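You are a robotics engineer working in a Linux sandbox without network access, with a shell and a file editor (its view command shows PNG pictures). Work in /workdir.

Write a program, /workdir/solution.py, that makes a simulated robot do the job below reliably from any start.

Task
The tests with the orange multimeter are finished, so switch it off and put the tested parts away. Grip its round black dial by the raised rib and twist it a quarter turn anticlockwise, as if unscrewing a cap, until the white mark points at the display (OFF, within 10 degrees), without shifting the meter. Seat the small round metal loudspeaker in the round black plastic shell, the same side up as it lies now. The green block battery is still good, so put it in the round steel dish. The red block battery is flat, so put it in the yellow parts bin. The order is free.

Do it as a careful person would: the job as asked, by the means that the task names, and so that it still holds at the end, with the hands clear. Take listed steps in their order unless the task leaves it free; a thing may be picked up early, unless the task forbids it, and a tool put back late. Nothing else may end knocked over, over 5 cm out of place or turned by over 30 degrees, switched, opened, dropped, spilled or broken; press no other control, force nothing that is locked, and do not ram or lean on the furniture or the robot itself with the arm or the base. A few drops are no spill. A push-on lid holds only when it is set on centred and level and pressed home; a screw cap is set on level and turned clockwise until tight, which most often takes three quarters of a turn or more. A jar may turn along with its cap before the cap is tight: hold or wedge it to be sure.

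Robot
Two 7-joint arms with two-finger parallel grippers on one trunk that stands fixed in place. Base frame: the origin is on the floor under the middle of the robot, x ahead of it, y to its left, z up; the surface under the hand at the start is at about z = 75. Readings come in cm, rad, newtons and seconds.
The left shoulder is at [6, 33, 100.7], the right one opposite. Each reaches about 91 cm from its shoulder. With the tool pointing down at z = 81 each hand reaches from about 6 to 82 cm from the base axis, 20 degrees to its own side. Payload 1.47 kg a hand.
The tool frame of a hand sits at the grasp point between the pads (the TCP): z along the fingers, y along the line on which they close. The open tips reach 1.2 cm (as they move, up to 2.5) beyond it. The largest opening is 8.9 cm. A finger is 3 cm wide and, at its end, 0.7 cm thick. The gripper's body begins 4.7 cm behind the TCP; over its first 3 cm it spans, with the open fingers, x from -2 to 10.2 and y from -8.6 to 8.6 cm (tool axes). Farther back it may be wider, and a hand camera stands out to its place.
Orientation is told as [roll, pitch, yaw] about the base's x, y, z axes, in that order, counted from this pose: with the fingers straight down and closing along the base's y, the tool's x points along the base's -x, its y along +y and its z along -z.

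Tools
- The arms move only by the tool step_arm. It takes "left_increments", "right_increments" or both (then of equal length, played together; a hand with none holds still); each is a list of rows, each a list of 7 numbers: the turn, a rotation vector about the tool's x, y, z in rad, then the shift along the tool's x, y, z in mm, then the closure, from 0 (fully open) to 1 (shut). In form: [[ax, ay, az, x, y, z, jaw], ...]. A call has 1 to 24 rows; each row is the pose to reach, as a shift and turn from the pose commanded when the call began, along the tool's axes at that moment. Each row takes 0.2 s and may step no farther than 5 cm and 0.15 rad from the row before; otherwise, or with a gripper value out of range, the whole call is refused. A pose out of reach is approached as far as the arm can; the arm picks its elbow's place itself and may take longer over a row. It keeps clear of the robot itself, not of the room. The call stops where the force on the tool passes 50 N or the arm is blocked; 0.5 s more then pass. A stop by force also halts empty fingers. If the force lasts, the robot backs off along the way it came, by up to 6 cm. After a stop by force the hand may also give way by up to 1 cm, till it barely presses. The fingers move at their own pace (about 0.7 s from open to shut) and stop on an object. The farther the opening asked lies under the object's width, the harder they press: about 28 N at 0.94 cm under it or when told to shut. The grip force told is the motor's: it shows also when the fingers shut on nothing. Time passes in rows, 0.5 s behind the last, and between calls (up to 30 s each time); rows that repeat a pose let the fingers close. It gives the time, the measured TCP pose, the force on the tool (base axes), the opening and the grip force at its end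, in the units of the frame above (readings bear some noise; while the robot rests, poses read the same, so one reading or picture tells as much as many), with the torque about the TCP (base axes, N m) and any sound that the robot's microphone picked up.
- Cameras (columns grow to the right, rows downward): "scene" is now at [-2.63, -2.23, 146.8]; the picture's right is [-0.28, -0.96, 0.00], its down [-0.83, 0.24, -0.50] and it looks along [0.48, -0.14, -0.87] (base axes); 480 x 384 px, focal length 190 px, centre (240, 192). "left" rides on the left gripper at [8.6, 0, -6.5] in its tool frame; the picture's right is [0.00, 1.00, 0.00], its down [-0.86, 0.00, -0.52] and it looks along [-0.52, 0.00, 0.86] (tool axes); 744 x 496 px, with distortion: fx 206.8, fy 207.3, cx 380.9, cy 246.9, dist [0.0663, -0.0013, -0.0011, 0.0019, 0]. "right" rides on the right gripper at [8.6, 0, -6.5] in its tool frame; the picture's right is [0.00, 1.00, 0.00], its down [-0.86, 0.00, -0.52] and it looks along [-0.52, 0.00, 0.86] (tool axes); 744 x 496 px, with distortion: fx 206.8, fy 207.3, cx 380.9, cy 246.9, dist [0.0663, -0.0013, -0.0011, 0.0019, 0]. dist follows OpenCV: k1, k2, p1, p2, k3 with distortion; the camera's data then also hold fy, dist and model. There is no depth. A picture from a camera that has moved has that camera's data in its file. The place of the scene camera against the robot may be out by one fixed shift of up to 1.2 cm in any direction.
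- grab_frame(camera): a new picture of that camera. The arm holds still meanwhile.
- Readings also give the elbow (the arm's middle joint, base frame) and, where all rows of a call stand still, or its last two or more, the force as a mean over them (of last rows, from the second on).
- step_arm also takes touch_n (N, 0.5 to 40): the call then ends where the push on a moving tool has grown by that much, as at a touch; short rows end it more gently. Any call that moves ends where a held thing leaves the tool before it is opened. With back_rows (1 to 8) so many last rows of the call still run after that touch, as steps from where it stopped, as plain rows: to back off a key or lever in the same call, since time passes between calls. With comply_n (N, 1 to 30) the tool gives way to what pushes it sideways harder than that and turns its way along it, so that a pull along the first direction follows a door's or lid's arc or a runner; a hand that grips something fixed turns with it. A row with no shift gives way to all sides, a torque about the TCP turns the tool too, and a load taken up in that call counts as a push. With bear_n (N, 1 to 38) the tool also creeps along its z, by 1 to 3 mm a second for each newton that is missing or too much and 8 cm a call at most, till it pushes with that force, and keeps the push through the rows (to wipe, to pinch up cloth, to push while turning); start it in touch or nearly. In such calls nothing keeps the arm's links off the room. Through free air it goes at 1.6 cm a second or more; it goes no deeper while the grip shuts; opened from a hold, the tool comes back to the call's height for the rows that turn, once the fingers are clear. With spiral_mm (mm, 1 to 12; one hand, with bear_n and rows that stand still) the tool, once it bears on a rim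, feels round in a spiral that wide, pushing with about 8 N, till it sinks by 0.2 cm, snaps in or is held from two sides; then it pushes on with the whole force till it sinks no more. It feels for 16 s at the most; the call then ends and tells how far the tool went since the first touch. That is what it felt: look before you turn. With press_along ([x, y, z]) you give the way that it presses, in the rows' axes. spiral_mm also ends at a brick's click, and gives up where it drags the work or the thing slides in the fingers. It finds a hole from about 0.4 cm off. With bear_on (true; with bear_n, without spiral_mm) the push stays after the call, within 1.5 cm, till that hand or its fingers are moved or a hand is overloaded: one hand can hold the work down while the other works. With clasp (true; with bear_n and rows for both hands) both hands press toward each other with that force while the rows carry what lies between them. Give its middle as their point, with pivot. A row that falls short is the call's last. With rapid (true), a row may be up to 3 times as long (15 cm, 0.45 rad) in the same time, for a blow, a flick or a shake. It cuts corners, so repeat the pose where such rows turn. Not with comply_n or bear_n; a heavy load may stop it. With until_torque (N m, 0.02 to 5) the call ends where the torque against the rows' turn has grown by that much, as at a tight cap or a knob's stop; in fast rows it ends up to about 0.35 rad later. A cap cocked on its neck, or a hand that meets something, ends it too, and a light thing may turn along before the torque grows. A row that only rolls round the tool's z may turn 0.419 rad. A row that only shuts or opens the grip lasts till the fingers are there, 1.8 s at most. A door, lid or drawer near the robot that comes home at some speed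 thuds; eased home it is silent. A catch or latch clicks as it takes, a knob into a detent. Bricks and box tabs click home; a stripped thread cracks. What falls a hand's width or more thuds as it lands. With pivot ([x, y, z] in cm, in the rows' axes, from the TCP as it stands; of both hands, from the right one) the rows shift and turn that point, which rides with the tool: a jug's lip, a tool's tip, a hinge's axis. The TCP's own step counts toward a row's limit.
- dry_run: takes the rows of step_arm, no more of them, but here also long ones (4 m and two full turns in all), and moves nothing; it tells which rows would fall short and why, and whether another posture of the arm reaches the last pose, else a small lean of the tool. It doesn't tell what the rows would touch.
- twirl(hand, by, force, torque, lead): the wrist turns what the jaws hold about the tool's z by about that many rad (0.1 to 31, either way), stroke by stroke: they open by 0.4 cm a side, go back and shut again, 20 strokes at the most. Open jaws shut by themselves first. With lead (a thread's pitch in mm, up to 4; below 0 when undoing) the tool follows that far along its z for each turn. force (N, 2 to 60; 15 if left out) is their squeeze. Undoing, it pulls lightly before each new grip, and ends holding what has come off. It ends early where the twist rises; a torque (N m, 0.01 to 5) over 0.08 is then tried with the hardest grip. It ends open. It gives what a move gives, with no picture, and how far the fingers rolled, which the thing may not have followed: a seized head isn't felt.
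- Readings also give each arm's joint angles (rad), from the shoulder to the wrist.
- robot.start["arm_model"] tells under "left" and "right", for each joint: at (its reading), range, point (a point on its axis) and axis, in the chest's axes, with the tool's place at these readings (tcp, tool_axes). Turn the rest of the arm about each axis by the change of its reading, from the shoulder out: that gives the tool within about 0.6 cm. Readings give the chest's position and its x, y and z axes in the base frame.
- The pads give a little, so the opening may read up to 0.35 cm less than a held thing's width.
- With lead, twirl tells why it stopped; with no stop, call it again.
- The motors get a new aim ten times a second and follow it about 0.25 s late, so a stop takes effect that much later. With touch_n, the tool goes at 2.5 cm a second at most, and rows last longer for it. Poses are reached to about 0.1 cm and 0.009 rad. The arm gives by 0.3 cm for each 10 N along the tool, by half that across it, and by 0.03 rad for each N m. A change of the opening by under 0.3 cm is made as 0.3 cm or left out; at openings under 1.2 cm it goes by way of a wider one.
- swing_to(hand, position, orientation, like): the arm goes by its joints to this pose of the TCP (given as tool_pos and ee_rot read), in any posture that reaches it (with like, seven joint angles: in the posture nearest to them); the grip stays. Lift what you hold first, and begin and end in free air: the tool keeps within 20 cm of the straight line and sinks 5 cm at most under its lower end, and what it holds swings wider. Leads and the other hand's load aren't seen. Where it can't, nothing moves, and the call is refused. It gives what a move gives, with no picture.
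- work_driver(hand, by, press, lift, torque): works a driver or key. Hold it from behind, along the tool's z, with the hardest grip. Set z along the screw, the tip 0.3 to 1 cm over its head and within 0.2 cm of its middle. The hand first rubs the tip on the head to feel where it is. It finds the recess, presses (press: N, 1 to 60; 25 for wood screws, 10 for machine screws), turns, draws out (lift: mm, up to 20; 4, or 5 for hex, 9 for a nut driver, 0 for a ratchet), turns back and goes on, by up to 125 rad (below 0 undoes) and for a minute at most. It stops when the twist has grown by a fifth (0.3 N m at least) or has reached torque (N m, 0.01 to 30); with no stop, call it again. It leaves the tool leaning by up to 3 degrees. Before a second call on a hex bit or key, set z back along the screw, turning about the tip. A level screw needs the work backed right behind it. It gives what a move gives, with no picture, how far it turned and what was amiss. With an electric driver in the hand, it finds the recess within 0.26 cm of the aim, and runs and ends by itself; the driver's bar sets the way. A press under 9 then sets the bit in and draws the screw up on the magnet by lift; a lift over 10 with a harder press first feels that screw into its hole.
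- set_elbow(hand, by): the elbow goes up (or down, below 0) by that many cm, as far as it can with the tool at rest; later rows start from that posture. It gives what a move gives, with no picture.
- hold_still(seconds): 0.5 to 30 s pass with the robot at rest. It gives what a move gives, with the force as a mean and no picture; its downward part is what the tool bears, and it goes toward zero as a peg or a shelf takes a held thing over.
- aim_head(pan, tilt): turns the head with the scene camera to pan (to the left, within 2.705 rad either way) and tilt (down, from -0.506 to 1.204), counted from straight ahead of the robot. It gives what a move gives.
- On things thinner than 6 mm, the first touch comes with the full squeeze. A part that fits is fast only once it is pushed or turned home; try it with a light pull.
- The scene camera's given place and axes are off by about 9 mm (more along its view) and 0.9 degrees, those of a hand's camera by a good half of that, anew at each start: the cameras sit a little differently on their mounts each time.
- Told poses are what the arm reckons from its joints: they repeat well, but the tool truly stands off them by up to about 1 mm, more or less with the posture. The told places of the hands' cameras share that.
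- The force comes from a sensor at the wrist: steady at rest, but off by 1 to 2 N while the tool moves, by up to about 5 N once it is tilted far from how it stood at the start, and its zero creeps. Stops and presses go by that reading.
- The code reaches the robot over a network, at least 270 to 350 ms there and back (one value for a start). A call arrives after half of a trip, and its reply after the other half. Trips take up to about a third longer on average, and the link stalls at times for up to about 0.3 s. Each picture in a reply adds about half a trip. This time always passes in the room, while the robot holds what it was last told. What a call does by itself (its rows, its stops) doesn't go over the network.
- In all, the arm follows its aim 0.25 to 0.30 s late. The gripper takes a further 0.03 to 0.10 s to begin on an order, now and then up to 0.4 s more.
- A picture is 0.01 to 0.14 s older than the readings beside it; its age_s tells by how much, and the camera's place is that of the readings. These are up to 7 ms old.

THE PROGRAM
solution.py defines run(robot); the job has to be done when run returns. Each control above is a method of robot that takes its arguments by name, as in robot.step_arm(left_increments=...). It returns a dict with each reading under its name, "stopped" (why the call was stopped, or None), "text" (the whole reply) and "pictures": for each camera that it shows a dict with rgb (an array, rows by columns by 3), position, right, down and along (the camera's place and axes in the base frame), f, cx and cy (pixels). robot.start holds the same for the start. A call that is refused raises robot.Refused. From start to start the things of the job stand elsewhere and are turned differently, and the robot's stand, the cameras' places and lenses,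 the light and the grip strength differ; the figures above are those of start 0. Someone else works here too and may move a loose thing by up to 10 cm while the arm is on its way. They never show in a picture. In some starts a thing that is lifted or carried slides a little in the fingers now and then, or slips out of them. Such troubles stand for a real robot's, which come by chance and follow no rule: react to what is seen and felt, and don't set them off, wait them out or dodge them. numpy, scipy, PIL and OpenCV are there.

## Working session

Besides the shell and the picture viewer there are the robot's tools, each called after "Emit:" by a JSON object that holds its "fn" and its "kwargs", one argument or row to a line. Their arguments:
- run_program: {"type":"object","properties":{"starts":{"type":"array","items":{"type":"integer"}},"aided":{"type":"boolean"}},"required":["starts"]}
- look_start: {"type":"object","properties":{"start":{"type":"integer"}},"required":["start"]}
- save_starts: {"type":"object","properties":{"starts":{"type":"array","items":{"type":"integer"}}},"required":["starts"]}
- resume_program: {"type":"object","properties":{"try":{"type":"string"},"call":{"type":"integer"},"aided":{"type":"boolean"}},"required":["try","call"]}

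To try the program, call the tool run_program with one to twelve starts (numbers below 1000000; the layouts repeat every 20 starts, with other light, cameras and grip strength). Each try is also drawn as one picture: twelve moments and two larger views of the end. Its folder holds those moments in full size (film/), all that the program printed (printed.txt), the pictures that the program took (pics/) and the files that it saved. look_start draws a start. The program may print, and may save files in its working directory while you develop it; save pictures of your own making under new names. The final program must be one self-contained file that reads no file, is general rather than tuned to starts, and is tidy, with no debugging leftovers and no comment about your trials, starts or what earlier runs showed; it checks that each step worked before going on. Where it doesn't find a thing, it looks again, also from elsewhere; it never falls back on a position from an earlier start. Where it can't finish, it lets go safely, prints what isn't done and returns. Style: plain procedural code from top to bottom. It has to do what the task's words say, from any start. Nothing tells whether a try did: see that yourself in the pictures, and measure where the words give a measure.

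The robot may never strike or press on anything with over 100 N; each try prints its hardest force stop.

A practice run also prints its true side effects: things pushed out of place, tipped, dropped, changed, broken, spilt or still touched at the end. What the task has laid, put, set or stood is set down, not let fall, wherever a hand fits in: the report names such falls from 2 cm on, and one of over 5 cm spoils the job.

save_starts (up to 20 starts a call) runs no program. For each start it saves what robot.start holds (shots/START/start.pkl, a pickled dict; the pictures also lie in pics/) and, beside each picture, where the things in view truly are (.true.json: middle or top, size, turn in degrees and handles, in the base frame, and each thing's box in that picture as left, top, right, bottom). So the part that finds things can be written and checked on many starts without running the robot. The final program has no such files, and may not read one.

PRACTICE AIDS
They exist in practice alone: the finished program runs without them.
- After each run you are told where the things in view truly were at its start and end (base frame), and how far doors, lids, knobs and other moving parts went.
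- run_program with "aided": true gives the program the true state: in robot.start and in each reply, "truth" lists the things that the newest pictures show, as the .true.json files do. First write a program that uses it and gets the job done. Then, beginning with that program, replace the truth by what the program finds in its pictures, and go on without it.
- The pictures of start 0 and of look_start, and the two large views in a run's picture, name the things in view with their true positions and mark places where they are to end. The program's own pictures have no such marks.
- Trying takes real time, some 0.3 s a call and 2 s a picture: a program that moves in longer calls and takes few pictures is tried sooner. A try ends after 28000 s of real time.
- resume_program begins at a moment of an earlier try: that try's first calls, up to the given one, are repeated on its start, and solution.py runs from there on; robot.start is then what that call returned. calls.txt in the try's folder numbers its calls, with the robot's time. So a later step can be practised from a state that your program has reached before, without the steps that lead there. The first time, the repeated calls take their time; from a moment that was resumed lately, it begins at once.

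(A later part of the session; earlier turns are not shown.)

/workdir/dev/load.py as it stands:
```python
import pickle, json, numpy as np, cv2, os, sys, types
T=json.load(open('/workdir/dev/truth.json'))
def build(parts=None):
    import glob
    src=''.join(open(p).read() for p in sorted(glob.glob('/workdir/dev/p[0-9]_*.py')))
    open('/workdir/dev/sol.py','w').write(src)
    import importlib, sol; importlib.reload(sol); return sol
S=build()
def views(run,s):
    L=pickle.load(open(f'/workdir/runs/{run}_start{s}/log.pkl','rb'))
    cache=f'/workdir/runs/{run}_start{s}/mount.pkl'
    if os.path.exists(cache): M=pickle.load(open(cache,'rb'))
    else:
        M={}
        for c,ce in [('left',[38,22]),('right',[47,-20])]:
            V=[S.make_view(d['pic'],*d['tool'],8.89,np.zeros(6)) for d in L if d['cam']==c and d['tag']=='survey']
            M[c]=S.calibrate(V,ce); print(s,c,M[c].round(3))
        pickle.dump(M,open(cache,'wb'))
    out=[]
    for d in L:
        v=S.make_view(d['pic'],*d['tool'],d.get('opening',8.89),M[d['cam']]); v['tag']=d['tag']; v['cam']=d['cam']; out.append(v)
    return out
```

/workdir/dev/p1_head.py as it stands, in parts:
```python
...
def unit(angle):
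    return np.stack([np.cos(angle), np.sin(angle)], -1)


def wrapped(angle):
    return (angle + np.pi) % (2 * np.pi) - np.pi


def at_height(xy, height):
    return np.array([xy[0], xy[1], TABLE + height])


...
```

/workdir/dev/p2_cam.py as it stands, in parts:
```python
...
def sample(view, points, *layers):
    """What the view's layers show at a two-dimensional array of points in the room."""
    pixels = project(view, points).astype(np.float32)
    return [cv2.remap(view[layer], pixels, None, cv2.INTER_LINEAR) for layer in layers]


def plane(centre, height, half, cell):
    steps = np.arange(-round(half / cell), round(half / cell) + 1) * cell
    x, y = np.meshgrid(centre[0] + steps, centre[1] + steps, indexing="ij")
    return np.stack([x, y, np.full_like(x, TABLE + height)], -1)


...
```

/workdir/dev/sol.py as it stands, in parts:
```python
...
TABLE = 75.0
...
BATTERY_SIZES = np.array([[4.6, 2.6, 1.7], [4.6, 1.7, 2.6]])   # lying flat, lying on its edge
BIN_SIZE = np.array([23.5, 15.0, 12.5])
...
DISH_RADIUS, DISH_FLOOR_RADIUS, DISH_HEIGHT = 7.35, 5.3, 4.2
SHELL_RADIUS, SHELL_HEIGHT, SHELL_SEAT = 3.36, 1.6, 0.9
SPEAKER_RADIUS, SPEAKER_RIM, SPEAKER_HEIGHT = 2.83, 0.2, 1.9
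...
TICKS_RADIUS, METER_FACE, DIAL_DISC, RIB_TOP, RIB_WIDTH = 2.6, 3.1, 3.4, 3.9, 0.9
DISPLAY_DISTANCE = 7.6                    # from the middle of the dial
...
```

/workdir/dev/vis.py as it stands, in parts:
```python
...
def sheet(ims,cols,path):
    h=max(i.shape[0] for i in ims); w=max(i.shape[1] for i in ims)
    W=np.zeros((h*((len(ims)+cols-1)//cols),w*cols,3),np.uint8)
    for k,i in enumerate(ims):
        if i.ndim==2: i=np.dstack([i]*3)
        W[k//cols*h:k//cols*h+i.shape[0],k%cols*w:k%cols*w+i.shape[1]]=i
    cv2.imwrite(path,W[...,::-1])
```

View /workdir/dev/a.png

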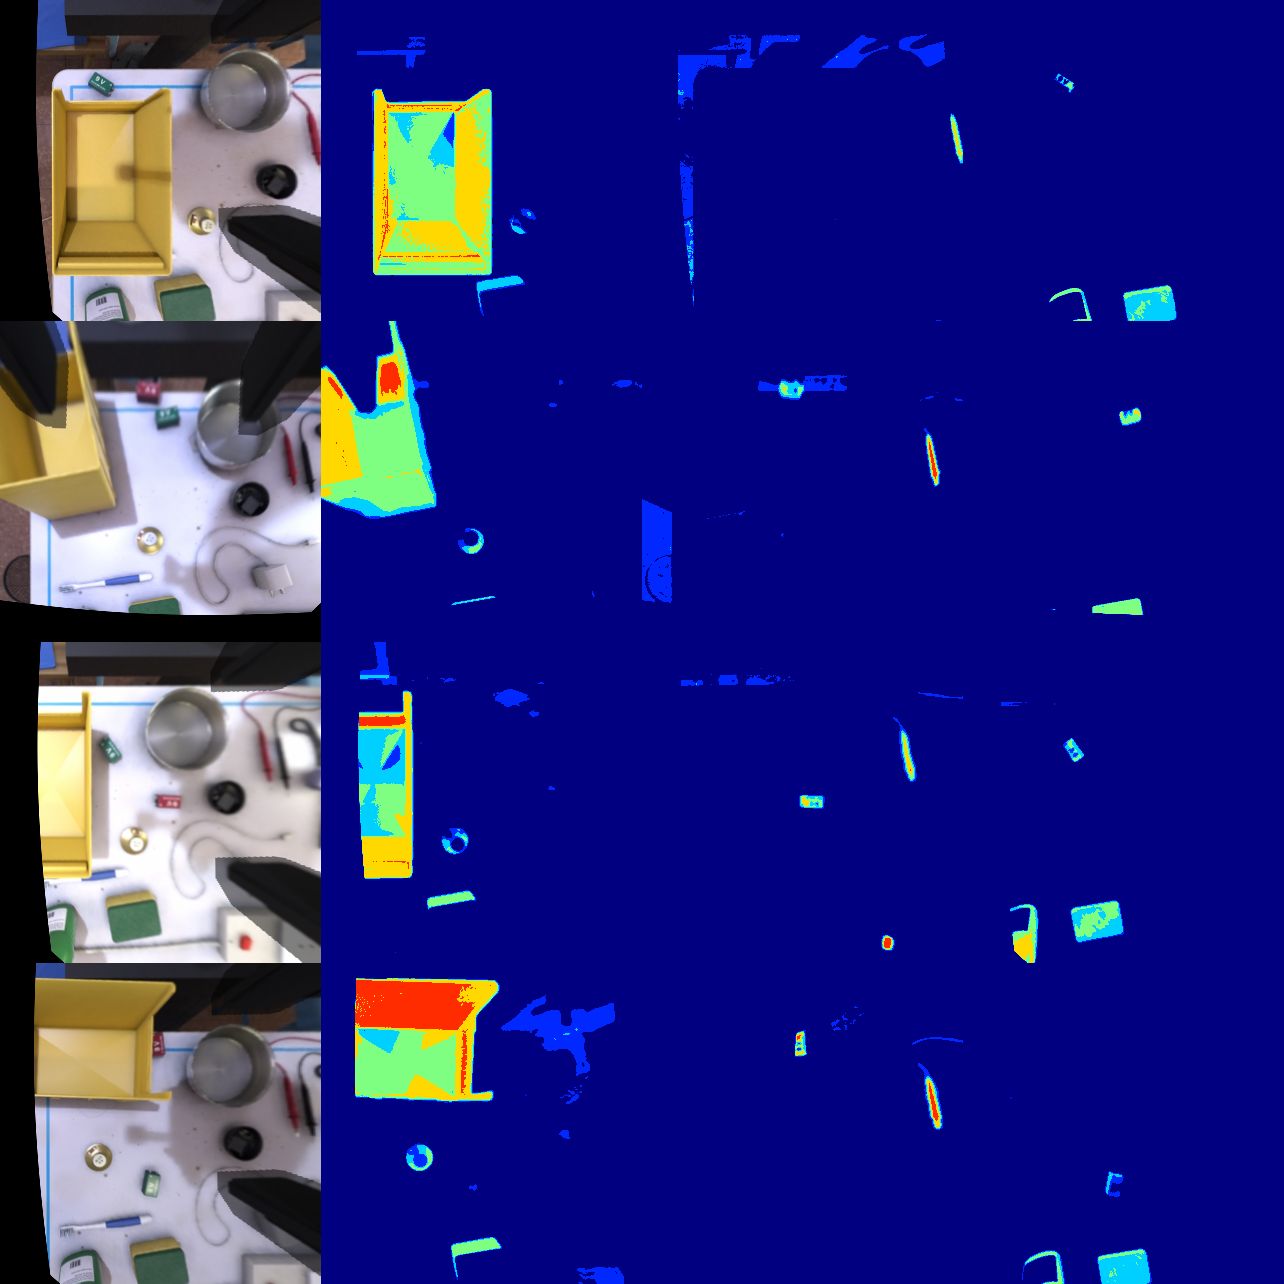

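```bash
cd /workdir/dev; cat > p3_find.py <<'E'
# ---------------------------------------------------------------- finding things

def shifted(image, offset):
    return cv2.warpAffine(image, np.float32([[1, 0, -offset[1]], [0, 1, -offset[0]]]), image.shape[::-1])


def rim_evidence(name, view, grid, cell):
    """For each place of the grid, the share of a round thing's rim that shows as it should, and the share in sight."""
    light, yellow, clear = sample(view, grid, "light", "yellow", "clear")
    light, yellow = cv2.GaussianBlur(light, (0, 0), 0.12 / cell), cv2.GaussianBlur(yellow, (0, 0), 0.2 / cell)
    radius = {"dish": DISH_RADIUS, "shell": SHELL_RADIUS, "speaker": SPEAKER_RADIUS, "dial": TICKS_RADIUS}[name]
    slope = np.gradient(light, cell)
    directions = unit(np.arange(32) * np.pi / 16)
    shown, in_sight = np.zeros((2, *light.shape), np.float32)
    for way in directions:
        def ring(image, beyond):
            return shifted(image, way * (radius + beyond) / cell)
        if name == "dish":
            across = np.abs(slope[0] * np.float32(way[0]) + slope[1] * np.float32(way[1]))
            along = np.abs(slope[0] * np.float32(way[1]) - slope[1] * np.float32(way[0]))
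            edge = np.clip((across - 1.5 * along) / 0.2, 0, 1)
            evidence = np.maximum(ring(edge, -0.12), ring(edge, 0.12))
        elif name == "shell":
            outside = np.maximum(ring(light, 0.5), ring(light, 1.1))
            evidence = np.minimum((outside - ring(light, -0.3)) / 0.7, (outside + 0.9) / 0.3)
        elif name == "speaker":
            evidence = (np.maximum(ring(yellow, -0.35), ring(yellow, -0.7)) - np.maximum(ring(yellow, 0.45), 0) - 0.02) / 0.1
        else:
            dark = np.maximum(ring(light, -0.55), ring(light, 1.3))
            evidence = np.minimum((ring(light, 0) - dark) / 0.15, (-0.5 - dark) / 0.2)
        visible = ring(clear, 0) > 0.99
        shown += visible * np.clip(evidence, 0, 1)
        in_sight += visible
    return shown / len(directions), in_sight / len(directions)


def find_round(name, views, centre, half):
    """The middle of the dish, shell, speaker or dial within half of centre, or None."""
    cell, border = 0.2, 42
    height, needed = {"dish": (DISH_HEIGHT, 0.55), "shell": (SHELL_HEIGHT, 0.72),
                      "speaker": (SPEAKER_RIM, 0.62), "dial": (METER_FACE, 0.55)}[name]
    grid = plane(centre, height, half + border * cell, cell)
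    scores, weights = [], []
    for view in views:
        shown, in_sight = rim_evidence(name, view, grid, cell)
        steepness = (view["at"][2] - grid[..., 2]) / np.linalg.norm(grid - view["at"], axis=-1)
        scores.append(shown / np.maximum(in_sight, 0.6))
        weights.append(in_sight * steepness ** 3)
    scores, weights = np.array(scores), np.array(weights)
    weights *= scores + 0.15
    score = ((scores * weights).sum(0) / (weights.sum(0) + 0.01))[border:-border, border:-border]
    score = cv2.GaussianBlur(score, (0, 0), 0.7)
    best = np.unravel_index(score.argmax(), score.shape)
    return grid[border:-border, border:-border][best][:2] if score[best] > needed else None


def refine_round(name, view, centre, lift=0.0):
    """The middle of the shell, speaker or dial from its rim in one close view, or None if the rim does not fit."""
    radius, height = {"shell": (SHELL_RADIUS, SHELL_HEIGHT), "speaker": (SPEAKER_RADIUS, SPEAKER_RIM),
                      "dial": (TICKS_RADIUS, METER_FACE)}[name]
    ways, cell = unit(np.arange(120) * np.pi / 60), 0.03
    for reach in 0.5, 0.3:
        radii = radius + np.arange(-round(reach / cell), round(reach / cell) + 1) * cell
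        flat = centre + ways[:, None] * radii[:, None]
        points = np.dstack([flat, np.full(flat.shape[:2], TABLE + height + lift)])
        rgb, light, clear = sample(view, points, "rgb", "light", "clear")
        if name == "dial":
            signal = ndimage.gaussian_filter(light, (1.5, 2), mode=("wrap", "nearest"))
        elif name == "shell":
            signal = ndimage.gaussian_filter1d(rgb.mean(-1), 2, order=1, mode="nearest")
        else:
            signal = np.linalg.norm(ndimage.gaussian_filter1d(rgb, 2, axis=1, order=1, mode="nearest"), axis=-1)
        peak = signal.argmax(1)
        usable = (clear.min(1) > 0.99) & (peak > 0) & (peak < len(radii) - 1)
        if usable.sum() < 50:
            return None
        rim = flat[usable, peak[usable]]
        fit = optimize.least_squares(lambda c: np.linalg.norm(rim - c[:2], axis=1) - c[2], [*centre, radius],
                                     loss="cauchy", f_scale=0.04)
        centre = fit.x[:2]
    return centre if np.sum(np.abs(fit.fun) < 0.1) >= 50 and abs(fit.x[2] - radius) < 0.2 else None


def blobs(view, layer, level, grid, cell, areas):
    """Patches of one colour: (middle, outline points that nothing hides, share of the outline that they make up)."""
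    colour, yellow, clear = sample(view, grid, layer, "yellow", "clear")
    hidden = clear < 0.99
    if layer != "yellow":
        hidden |= yellow > 0.3
    hidden = ndimage.maximum_filter(hidden, 5, mode="constant", cval=True)
    mask = cv2.morphologyEx(np.uint8((colour > level) & (clear > 0.99)), cv2.MORPH_CLOSE, np.ones((5, 5)))
    mask = cv2.morphologyEx(mask, cv2.MORPH_OPEN, np.ones((3, 3)))
    found = []
    for contour in cv2.findContours(mask, cv2.RETR_EXTERNAL, cv2.CHAIN_APPROX_NONE)[0]:
        hull = cv2.convexHull(contour)
        if not areas[0] < cv2.contourArea(hull) * cell ** 2 < areas[1]:
            continue
        if layer != "yellow":
            filled = cv2.fillConvexPoly(np.zeros_like(mask), hull, 1)
            contour = cv2.findContours(filled, cv2.RETR_EXTERNAL, cv2.CHAIN_APPROX_NONE)[0][0]
        j, i = contour[::max(1, len(contour) // 120), 0].T
        open_edge = ~hidden[i, j]
        if open_edge.sum() >= 15:
            found.append((grid[i, j].mean(0)[:2], grid[i, j][open_edge], open_edge.mean()))
    return found


def box_distance(pose, size, floor, eyes, points):
    """How far each ray from eye to point passes outside a box at (x, y, yaw); negative where it goes through."""
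    axes = Rotation.from_euler("z", pose[2]).as_matrix()
    rays, origins = (points - eyes) @ axes, (eyes - at_height(pose, floor + size[2] / 2)) @ axes
    normals = np.cross(rays[:, None], np.eye(3))
    normals /= np.linalg.norm(normals, axis=-1, keepdims=True) + 1e-9
    return (np.abs(np.sum(normals * origins[:, None], -1)) - np.abs(normals) @ size / 2).max(1)


def fit_box(starts, size, floor, eyes, points, tolerance):
    """The pose of a box whose outline runs through the points, and the share of them that it meets."""
    fits = []
    for pose in starts:
        for scale in 4 * tolerance, tolerance / 2:
            fit = optimize.least_squares(box_distance, pose, args=(size, floor, eyes, points), loss="cauchy",
                                         f_scale=scale, x_scale=[1, 1, 2 / size[0]], max_nfev=25)
            pose = fit.x
        fits.append(fit)
    best = min(fits, key=lambda fit: fit.cost)
    return best.x, np.mean(np.exp(-0.5 * (best.fun / tolerance) ** 2))


def find_bin(views, centre, half, last=None):
    """The bin's (x, y, yaw), or None. Given its last pose, only the neighbourhood of that is tried."""
    cell = 0.2
    grid = plane(centre, BIN_SIZE[2] / 2, half + 15, cell)
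    patches = [(view["at"], *blob) for view in views for blob in blobs(view, "yellow", 0.22, grid, cell, (110, 9999))]
    if not patches:
        return None
    eyes = np.concatenate([np.tile(eye, (len(points), 1)) for eye, _, points, _ in patches])
    points = np.concatenate([points for _, _, points, _ in patches])
    middle = np.median([patch[1] for patch in patches], 0)
    starts = [last] if last is not None else [[*middle, yaw] for yaw in np.arange(6) * np.pi / 6]
    pose, share = fit_box(starts, BIN_SIZE, 0, eyes, points, 0.3)
    return pose if share > 0.45 else None


def find_battery(colour, views, centre, half, floor=0.0):
    """A battery's pose (x, y, yaw) and its size as it lies, or None."""
    cell = 0.1
    grid = plane(centre, floor + 1.2, half + 4, cell)
    sightings = []
    for view in views:
        for level in {"red": (0.12, 0.22), "green": (0.07, 0.18)}[colour]:
            for middle, points, whole in blobs(view, colour, level, grid, cell, (5.5, 30)):
                if np.abs(middle - centre[:2]).max() > half:
                    continue
                long_way = np.linalg.svd(points[:, :2] - points[:, :2].mean(0), full_matrices=False)[2][0]
                starts = [[*middle, np.arctan2(long_way[1], long_way[0]) + turn] for turn in (-0.5, 0.5)]
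                for size, likelihood in zip(BATTERY_SIZES, (1.0, 0.9)):
                    pose, share = fit_box(starts, size, floor, np.tile(view["at"], (len(points), 1)), points, 0.17)
                    sightings.append((share * likelihood * min(whole + 0.15, 1), pose, size, id(view)))
    sightings = [s for s in sightings if s[0] > 0.55]
    if not sightings:
        return None

    def support(sighting):
        near = [s for s in sightings if np.linalg.norm(s[1][:2] - sighting[1][:2]) < 1.2]
        return sum(max([s[0] - 0.5 for s in near if s[3] == id(view)], default=0) for view in views), sighting[0]

    return max(sightings, key=support)[1:3]


def find_bottle(views, centre, half):
    """The middle of the tall green spray bottle, which the hand must keep away from, or None."""
    grid = plane(centre, 12, half + 10, 0.5)
    green, clear = np.moveaxis([sample(view, grid, "green", "clear") for view in views], 1, 0)
    hits, looks = ((green > 0.15) & (clear > 0.99)).sum(0), (clear > 0.99).sum(0)
    solid = (hits >= 2) & (hits >= looks - 1) & (hits > looks / 2)
    labels, count = ndimage.label(solid)
    if count == 0:
        return None
    weight = ndimage.sum_labels(hits ** 2, labels, np.arange(1, count + 1))
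    return grid[labels == weight.argmax() + 1].mean(0)[:2]


def read_dial(view, centre):
    """The directions from the middle of the dial to its white mark and to the display, or None."""
    angles = np.radians(np.arange(0, 360, 0.5))

    def brightness(along, across, height):
        offsets = np.array([[a, b] for a in along for b in across])
        flat = centre + offsets[:, :1] * unit(angles)[:, None] + offsets[:, 1:] * unit(angles + np.pi / 2)[:, None]
        light, clear = sample(view, np.dstack([flat, np.full(flat.shape[:2], TABLE + height)]), "light", "clear")
        clear = clear > 0.99
        return np.where(clear.mean(1) > 0.6, (light * clear).sum(1) / np.maximum(clear.sum(1), 1), np.nan)

    def middle_of_peak(score):
        score = np.nan_to_num(score, nan=-9)
        offsets = wrapped(angles - angles[score.argmax()])
        weights = np.maximum(score - 0.6 * score.max(), 0) * (np.abs(offsets) < 0.4)
        return (angles[score.argmax()] + np.average(offsets, weights=weights)) if score.max() > 0.25 else None

    stripe = np.linspace(1.35, 1.9, 6)
    mark = middle_of_peak(brightness(stripe, [-0.04, 0.04], RIB_TOP) - brightness(stripe, [-0.5, 0.5], RIB_TOP))
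    rows, columns = DISPLAY_DISTANCE + np.linspace(-0.9, 0.9, 5), np.linspace(-2.9, 2.9, 15)
    frame = [brightness(rows, [side * 3.4, side * 3.6], METER_FACE + 0.3) for side in (-1, 1)]
    frame.append(brightness([DISPLAY_DISTANCE - 2.0], columns, METER_FACE + 0.3))
    display = middle_of_peak(brightness(rows, columns, METER_FACE + 0.3) - np.max(frame, 0))
    return None if mark is None or display is None else (mark, display)


E
cat > t5.py <<'E'
from load import *; import vis, time
ims=[]
def e(p,t): return None if p is None else (np.round(np.array(p[:2])-t[:2],2).tolist()+([round(float(np.degrees((p[2]-np.radians(t[2])+np.pi/2)%np.pi-np.pi/2)),1)] if len(p)>2 else []))
for s in range(4):
    V=views('004',s); t=T[str(s)]
    Ls=[v for v in V if v['cam']=='left' and v['tag']=='survey']; Rs=[v for v in V if v['cam']=='right' and v['tag']=='survey']
    t0=time.time()
    d=S.find_round('dial',Ls,[38,22],25); print(s,'dial',e(d,t['dial']),end=' ')
    for v in V:
        if v['tag']=='dial':
            c=S.refine_round('dial',v,d); r=S.read_dial(v,c); print(e(c,t['dial']),None if r is None else np.degrees(S.wrapped(np.array(r))).round(1),end=' ')
            if s<2 :
                g=S.plane(c,3.4,10,.04); g[...,:2]=c+(g[...,:2]-c)@S.Rotation.from_euler('z',37,degrees=True).as_matrix()[:2,:2].T
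                ims.append(vis.grid(S.sample(v,g,'rgb')[0].astype(np.uint8),.04))
    print()
    C=np.array([47,-25])
    for n in 'dish','shell','speaker':
        p=S.find_round(n,Rs,C,35); print('  ',n,e(p,t[n]),end=' ')
        for v in V:
            if v['tag']==n: q=S.find_round(n,[v],p,12); print(e(q,t[n]),e(S.refine_round(n,v,q),t[n]),end='')
    print('\n   bin',e(S.find_bin(Rs,C,35),t['bin']),[e(S.find_bin([v],t['bin'],10,np.array(t['bin'])*[1,1,np.pi/180]),t['bin']) for v in V[-2:]],'bottle',S.find_bottle(Rs,C,35)-t['dial'][:2]+[34.5,30])
    for n in 'red','green':
        p=S.find_battery(n,Rs,C,35); print('  ',n,p and (e(p[0],t[n]),p[1][1]),end=' ')
        for v in V:
            if v['tag']==n: p=S.find_battery(n,[v],np.array(t[n][:2]),12); print(p and (e(p[0],t[n]),p[1][1]),end='')
    print('  time',round(time.time()-t0,1))
vis.sheet(ims[:3],3,'a.png')
E
python3 t5.py 2>&1 | sed 's/np.float64//g'
```

```text
0 dial [0.1, 0.0] [0.04, 0.0] [-53.6  36.7] [0.04, -0.03] [-53.2  37.9] 
   dish [0.0, -0.1]    shell [0.0, -0.2] [0.0, 0.0] [0.07, 0.04]   speaker [0.2, 0.0] [0.2, 0.2] [0.07, 0.07]
   bin [0.21, -0.28, 88.5] [None, None] bottle [ 73.40522876 -36.95424837]
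   red ([0.11, -0.23, -1.4], (2.6)) ([0.04, -0.18, -1.3], (2.6))   green ([-0.76, -1.4, -0.2], (2.6)) None  time 6.0
1 dial [0.1, 0.0] [0.03, 0.07] None [-0.02, 0.05] [-53.2  38. ] 
   dish [-0.2, 0.0]    shell [-0.2, -0.2] [0.0, 0.0] [-0.1, -0.13]   speaker [0.0, 0.0] [0.0, 0.2] [-0.12, -0.11]
   bin [-0.31, -0.44, 89.6] [[-1.56, 2.97, -49.0], None] bottle [ 63.52564103 -29.46153846]
   red ([-0.64, -0.01, 0.9], (2.6)) ([-0.18, -0.05, -3.1], (2.6))   green ([-0.24, -0.18, -1.1], (2.6)) ([-0.08, -0.36, -3.2], (2.6))  time 5.4
2 dial [0.1, 0.0] [0.07, 0.02] None [0.01, 0.03] [-53.6  38. ] 
   dish [0.0, 0.1]    shell [0.0, 0.0] [0.0, 0.2] [-0.0, 0.14]   speaker [0.0, 0.2] [0.2, 0.0] [0.02, 0.17]
   bin [-0.21, -0.31, -89.6] [None, [3.87, -4.57, -0.0]] bottle [ 65.171875 -27.5625  ]
   red ([-0.08, 0.43, -0.3], (1.7)) ([0.04, 0.38, 0.8], (2.6))   green ([0.05, 0.25, -2.4], (1.7)) ([0.11, 0.19, -0.9], (2.6))  time 5.7
3 dial [0.1, 0.0] [0.12, 0.0] [ -53.8 -100.4] [0.1, 0.0] [-53.4  38. ] 
   dish [0.1, 0.2]    shell [0.1, 0.0] [0.1, 0.2] [0.12, 0.15]   speaker [0.3, 0.2] [0.3, 0.2] [0.14, 0.12]
   bin [0.06, -0.39, -89.6] [[-4.45, 3.5, 1.3], [4.2, 1.51, -1.5]] bottle [ 64.3125 -29.5625]
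   red ([0.14, 0.02, -2.3], (2.6)) ([1.12, 1.33, 85.4], (2.6))   green ([0.25, 0.16, 0.2], (2.6)) ([0.28, 0.09, -0.2], (2.6))  time 5.0
```

View /workdir/dev/a.png

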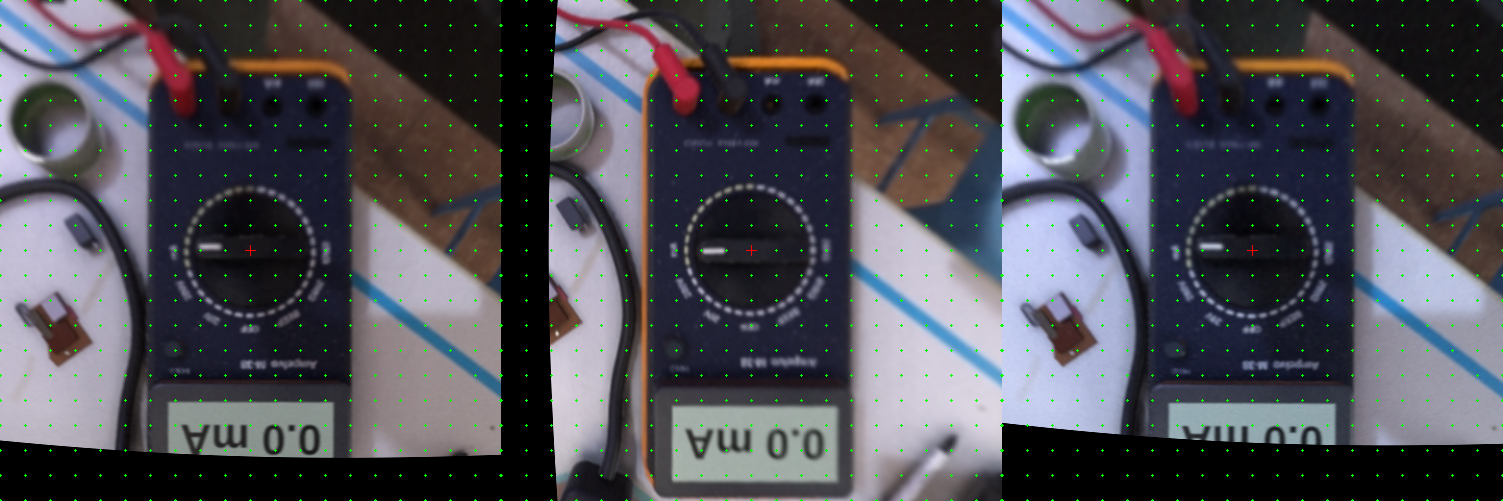

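```bash
cd /workdir/dev && ls -la . ../runs && cat p1_head.py p2_cam.py
```

```text
.:
total 7832
drwxr-xr-x 2 agent agent    4096 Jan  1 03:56 .
drwxr-xr-x 7 agent agent    4096 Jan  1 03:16 ..
-rw-r--r-- 1 agent agent  866982 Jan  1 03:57 a.png
-rw-r--r-- 1 agent agent    1260 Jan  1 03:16 base.py
-rw-r--r-- 1 agent agent    4717 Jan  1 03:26 cam.py
-rw-r--r-- 1 agent agent 2377303 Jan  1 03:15 hands0.png
-rw-r--r-- 1 agent agent    1015 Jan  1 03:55 load.py
-rw-r--r-- 1 agent agent    3035 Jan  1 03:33 motion.py
-rw-r--r-- 1 agent agent    3254 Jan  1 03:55 p1_head.py
-rw-r--r-- 1 agent agent    6941 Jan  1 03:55 p2_cam.py
-rw-r--r-- 1 agent agent   11497 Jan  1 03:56 p3_find.py
-rw-r--r-- 1 agent agent 2405478 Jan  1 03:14 scene0.png
-rw-r--r-- 1 agent agent 2247090 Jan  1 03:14 scene1.png
-rw-r--r-- 1 agent agent   21692 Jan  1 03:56 sol.py
-rw-r--r-- 1 agent agent     836 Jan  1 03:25 t1.py
-rw-r--r-- 1 agent agent     540 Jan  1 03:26 t2.py
-rw-r--r-- 1 agent agent     273 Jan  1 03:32 t3.py
-rw-r--r-- 1 agent agent     404 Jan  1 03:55 t4.py
-rw-r--r-- 1 agent agent    1751 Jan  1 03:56 t5.py
-rw-r--r-- 1 agent agent     948 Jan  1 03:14 tab.py
-rw-r--r-- 1 agent agent    4124 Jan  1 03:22 truth.json
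-rw-r--r-- 1 agent agent    1352 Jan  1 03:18 vis.py

../runs:
total 44
drwxr-xr-x 11 agent agent 4096 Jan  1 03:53 .
drwxr-xr-x  7 agent agent 4096 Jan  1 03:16 ..
drwxr-xr-x  4 agent agent 4096 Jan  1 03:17 002_start0
drwxr-xr-x  4 agent agent 4096 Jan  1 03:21 003_start0
drwxr-xr-x  4 agent agent 4096 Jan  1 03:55 004_start0
drwxr-xr-x  4 agent agent 4096 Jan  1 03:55 004_start1
drwxr-xr-x  4 agent agent 4096 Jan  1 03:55 004_start2
drwxr-xr-x  4 agent agent 4096 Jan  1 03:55 004_start3
drwxr-xr-x  4 agent agent 4096 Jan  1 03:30 005_start0
drwxr-xr-x  4 agent agent 4096 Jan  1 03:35 006_start0
drwxr-xr-x  4 agent agent 4096 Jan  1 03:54 007_start0
"""Switches the multimeter off and puts the loudspeaker and the two block batteries away.

The left hand turns the dial and the right hand moves the parts. Each hand first
calibrates its own camera against the bench. Lengths are in cm and angles in rad.
"""
import itertools

import cv2
import numpy as np
from scipy import ndimage, optimize
from scipy.spatial.transform import Rotation

# The bench and the things on it. Heights count from the bench top.
TABLE = 75.0
TRAVEL = TABLE + 19.0                     # TCP height at which a loaded hand clears the bin
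BATTERY_SIZES = np.array([[4.6, 2.6, 1.7], [4.6, 1.7, 2.6]])   # lying flat, lying on its edge
BIN_SIZE = np.array([23.5, 15.0, 12.5])
BIN_WALL = 0.45
FLOOR = 0.4                               # of the bin and of the dish
DISH_RADIUS, DISH_FLOOR_RADIUS, DISH_HEIGHT = 7.35, 5.3, 4.2
SHELL_RADIUS, SHELL_HEIGHT, SHELL_SEAT = 3.36, 1.6, 0.9
SPEAKER_RADIUS, SPEAKER_RIM, SPEAKER_HEIGHT = 2.83, 0.2, 1.9
MAGNET_WIDTH = 2.7
TICKS_RADIUS, METER_FACE, DIAL_DISC, RIB_TOP, RIB_WIDTH = 2.6, 3.1, 3.4, 3.9, 0.9
DISPLAY_DISTANCE = 7.6                    # from the middle of the dial
BOTTLE_RADIUS, BOTTLE_HEIGHT = 5.5, 24.0

# The gripper.
FULL_OPENING = 8.89
POINTING_DOWN = np.diag([-1.0, 1.0, -1.0])

state = {}


class Trouble(Exception):
    """A step did not work and has to be begun afresh."""


def unit(angle):
    return np.stack([np.cos(angle), np.sin(angle)], -1)


def wrapped(angle):
    return (angle + np.pi) % (2 * np.pi) - np.pi


def at_height(xy, height):
    return np.array([xy[0], xy[1], TABLE + height])


# ---------------------------------------------------------------- the hand's shape

def fingertip(opening):
    """How far the fingertips reach beyond the TCP."""
    return np.interp(opening, [2.6, 3.5, 4.4, 5.3, 7.1, 8.9], [2.5, 2.45, 2.36, 2.24, 1.84, 1.23])


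def prism(*sections):
    """Corners of a convex solid from its cross sections (z, x from, x to, y from, y to)."""
    return np.array([[x, y, s[0]] for s in sections for x in s[1:3] for y in s[3:5]], float)


def finger_solids(opening):
    inner, tip = opening / 2, fingertip(opening)
    knuckle = np.interp(opening, [0, 2.6, 4.4, 8.9], [5.1, 6.35, 7.1, 8.6])
    level = -np.interp(opening, [0, 2.6, 4.4, 8.9], [4.3, 4.6, 5.1, 7.0])
    finger = prism((tip, -1.55, 1.55, inner, inner + 0.7), (tip - 0.8, -1.55, 1.55, inner, inner + 1.4),
                   (tip - 4.2, -1.55, 1.55, inner, inner + 1.4))
    link = prism((tip - 4.2, -1.4, 1.4, inner, inner + 1.4), (level, -1.1, 1.1, 1.5, knuckle), (-8.5, -1.1, 1.1, 1.5, 5.0))
    return [solid * [1, side, 1] for solid in (finger, link) for side in (1, -1)]


def hand_points(opening):
    """Points all over the gripper, its camera and the wrist, in the tool frame."""
    body = prism((-4.3, -2.4, 2.4, -5.0, 5.0), (-14.5, -3.5, 3.5, -4.5, 4.5), (-21.0, -4.5, 4.5, -5.2, 5.2))
    back_box = prism((-7.7, -5.6, -3.0, -1.9, 1.9), (-12.1, -5.6, -3.0, -1.9, 1.9))
    camera = prism((-6.3, 8.2, 10.0, -1.6, 1.6), (-8.6, 7.3, 10.8, -1.6, 1.6), (-12.5, 3.0, 6.0, -1.0, 1.0))
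    solids = finger_solids(opening) + [body, back_box, camera]
    return np.concatenate([np.linspace(a, b, 4) for solid in solids for a, b in itertools.combinations(solid, 2)])


# ---------------------------------------------------------------- pictures

def mounted(view, mount):
    """Place and axes (columns right, down, along) of a view's camera, corrected by its mounting error."""
    return view["told_at"] + view["told_axes"] @ mount[:3], view["told_axes"] @ Rotation.from_rotvec(mount[3:]).as_matrix()


def project(view, points):
    x, y, z = np.moveaxis((points - view["at"]) @ view["axes"], -1, 0)
    x, y = x / np.maximum(z, 1e-3), y / np.maximum(z, 1e-3)
    k1, k2, p1, p2, k3 = view["dist"]
    r2 = np.minimum(x * x + y * y, 9.0)
    gain = 1 + r2 * (k1 + r2 * (k2 + r2 * k3))
    u = x * gain + 2 * p1 * x * y + p2 * (r2 + 2 * x * x)
    v = y * gain + 2 * p2 * x * y + p1 * (r2 + 2 * y * y)
    return np.clip(np.stack([view["cx"] + view["f"] * u, view["cy"] + view["fy"] * v], -1), -3000, 3000)


def sample(view, points, *layers):
    """What the view's layers show at a two-dimensional array of points in the room."""
    pixels = project(view, points).astype(np.float32)
    return [cv2.remap(view[layer], pixels, None, cv2.INTER_LINEAR) for layer in layers]


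def plane(centre, height, half, cell):
    steps = np.arange(-round(half / cell), round(half / cell) + 1) * cell
    x, y = np.meshgrid(centre[0] + steps, centre[1] + steps, indexing="ij")
    return np.stack([x, y, np.full_like(x, TABLE + height)], -1)


def make_view(picture, tool_at, tool_axes, opening, mount):
    """A picture with its camera, the mask of where it sees the bench well, and its colour layers."""
    view = {key: picture[key] for key in ("f", "fy", "cx", "cy", "dist")}
    view["told_at"] = np.array(picture["position"], float)
    view["told_axes"] = np.stack([picture["right"], picture["down"], picture["along"]], 1)
    view["at"], view["axes"] = mounted(view, mount)
    rgb = picture["rgb"].astype(np.float32)
    hidden = np.ones(rgb.shape[:2], np.uint8)
    hidden[1:int(0.75 * len(hidden)), 1:-1] = 0
    fingers = np.zeros_like(hidden)
    for solid in finger_solids(opening):
        corners = project(view, tool_at + solid @ tool_axes.T).astype(np.int32)
        cv2.fillConvexPoly(fingers, cv2.convexHull(corners), 1)
    margin = 7 if mount.any() else 41
    view["clear"] = 1 - np.float32(hidden | cv2.dilate(fingers, np.ones((margin, margin), np.uint8)))
    view["rgb"] = cv2.GaussianBlur(rgb, (0, 0), 0.6)
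    bench, clear = sample(view, plane(view["at"] + 8 * view["axes"][:, 2], 0, 25, 0.5), "rgb", "clear")
    bench = bench[clear > 0.99]
    white = np.median(bench[bench.min(1) >= np.percentile(bench.min(1), 65)], 0)
    red, green, blue = np.moveaxis(view["rgb"] / white, -1, 0)
    top = np.maximum(np.maximum(red, green), blue) + 0.08
    view["light"] = np.log((red + green + blue) / 3 + 0.1)
    view["yellow"] = (np.minimum(red, green) - blue) / top
    view["red"] = (red - np.maximum(green, blue) - np.maximum(green - blue, 0)) / top
    view["green"] = (green - red - 2 * np.maximum(blue - green, 0)) / top
    return view


def peak_offset(before, peak, after):
    return 0.5 * (before - after) / np.minimum(before - 2 * peak + after, -1e-9)


def match_views(views, centre, reach):
    """Small marks seen in two views each, as rows of (view, view, ray, ray) with the rays in camera axes."""
    cell, patch = 0.1, 9
    search = round(reach / cell) + patch
    grid = plane(centre, 0, 35, cell)
    tops, seen = [], []
    for view in views:
        light, clear = sample(view, grid, "light", "clear")
        steep = np.linalg.norm(grid - view["at"], axis=-1) < 1.55 * (view["at"][2] - TABLE)
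        tops.append(cv2.GaussianBlur(light, (0, 0), 0.8))
        seen.append(ndimage.minimum_filter((clear > 0.99) & steep, 2 * patch + 5, mode="constant"))
    matches = []
    for a, b in itertools.combinations(range(len(views)), 2):
        both = np.pad(np.uint8(seen[a] & seen[b])[search:-search, search:-search], search)
        corners = cv2.goodFeaturesToTrack(tops[a], 250, 0.001, 7, mask=both, blockSize=7)
        for j, i in [] if corners is None else corners.reshape(-1, 2).astype(int):
            score = cv2.matchTemplate(tops[b][i - search:i + search + 1, j - search:j + search + 1],
                                      tops[a][i - patch:i + patch + 1, j - patch:j + patch + 1], cv2.TM_CCOEFF_NORMED)
            m, n = np.unravel_index(score.argmax(), score.shape)
            best = score[m, n]
            if best < 0.85 or min(m, n) == 0 or max(m, n) == len(score) - 1:
                continue
            shift = np.array([m + peak_offset(*score[m - 1:m + 2, n]), n + peak_offset(*score[m, n - 1:n + 2])])
            score[max(m - 3, 0):m + 4, max(n - 3, 0):n + 4] = 0
            if 1 - score.max() > 1.8 * (1 - best):
                there = grid[i, j] + cell * np.append(shift - (search - patch), 0)
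                matches.append([a, b, *((grid[i, j] - views[a]["at"]) @ views[a]["axes"]),
                                *((there - views[b]["at"]) @ views[b]["axes"])])
    return np.array(matches).reshape(-1, 8)


def crossings(views, matches, mount):
    """By how much the two rays of each match miss each other, and at what height."""
    at, axes = map(np.array, zip(*[mounted(view, mount) for view in views]))
    a, b = matches[:, :2].astype(int).T
    ray_a = np.einsum("nij,nj->ni", axes[a], matches[:, 2:5])
    ray_b = np.einsum("nij,nj->ni", axes[b], matches[:, 5:])
    normal = np.cross(ray_a, ray_b)
    size = np.linalg.norm(normal, axis=1) + 1e-9
    depth = np.sum(np.cross(at[b] - at[a], ray_b) * normal, 1) / size ** 2
    return np.sum((at[b] - at[a]) * normal, 1) / size, at[a, 2] + depth * ray_a[:, 2] - TABLE


def calibrate(views, centre):
    """The mounting error of a hand camera that took these views with the tool upright, or None.

    Matched rays must meet, which fixes all but the height; most marks lie on the bench, which fixes that.
    """
    up = views[0]["told_axes"][2]
    sideways = np.linalg.svd(up[None])[2][1:]
    spread = np.array([1.0, 1.0, 0.02, 0.02, 0.02])
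    fit, rise = np.zeros(5), 0.0

    def mount(values):
        return np.append(values[:2] @ sideways + rise * up, values[2:])

    for reach, scales in (3.0, (0.3, 0.1)), (2.0, (0.1, 0.05)):
        matches = match_views(views, centre, reach)
        if len(matches) < 60:
            return None
        for scale in scales:
            fit = optimize.least_squares(lambda v: np.append(crossings(views, matches, mount(v))[0] / scale, v / spread),
                                         fit, loss="cauchy", x_scale=spread).x
        miss, height = crossings(views, matches, mount(fit))
        good = np.abs(miss) < 0.1
        levels = np.arange(-1.6, 1.6, 0.01)
        rise -= levels[np.exp(-0.5 * ((height[good, None] - levels) / 0.08) ** 2).sum(0).argmax()]
        for view in views:
            view["at"], view["axes"] = mounted(view, mount(fit))
    return mount(fit) if good.sum() >= 60 and good.mean() > 0.5 else None
```

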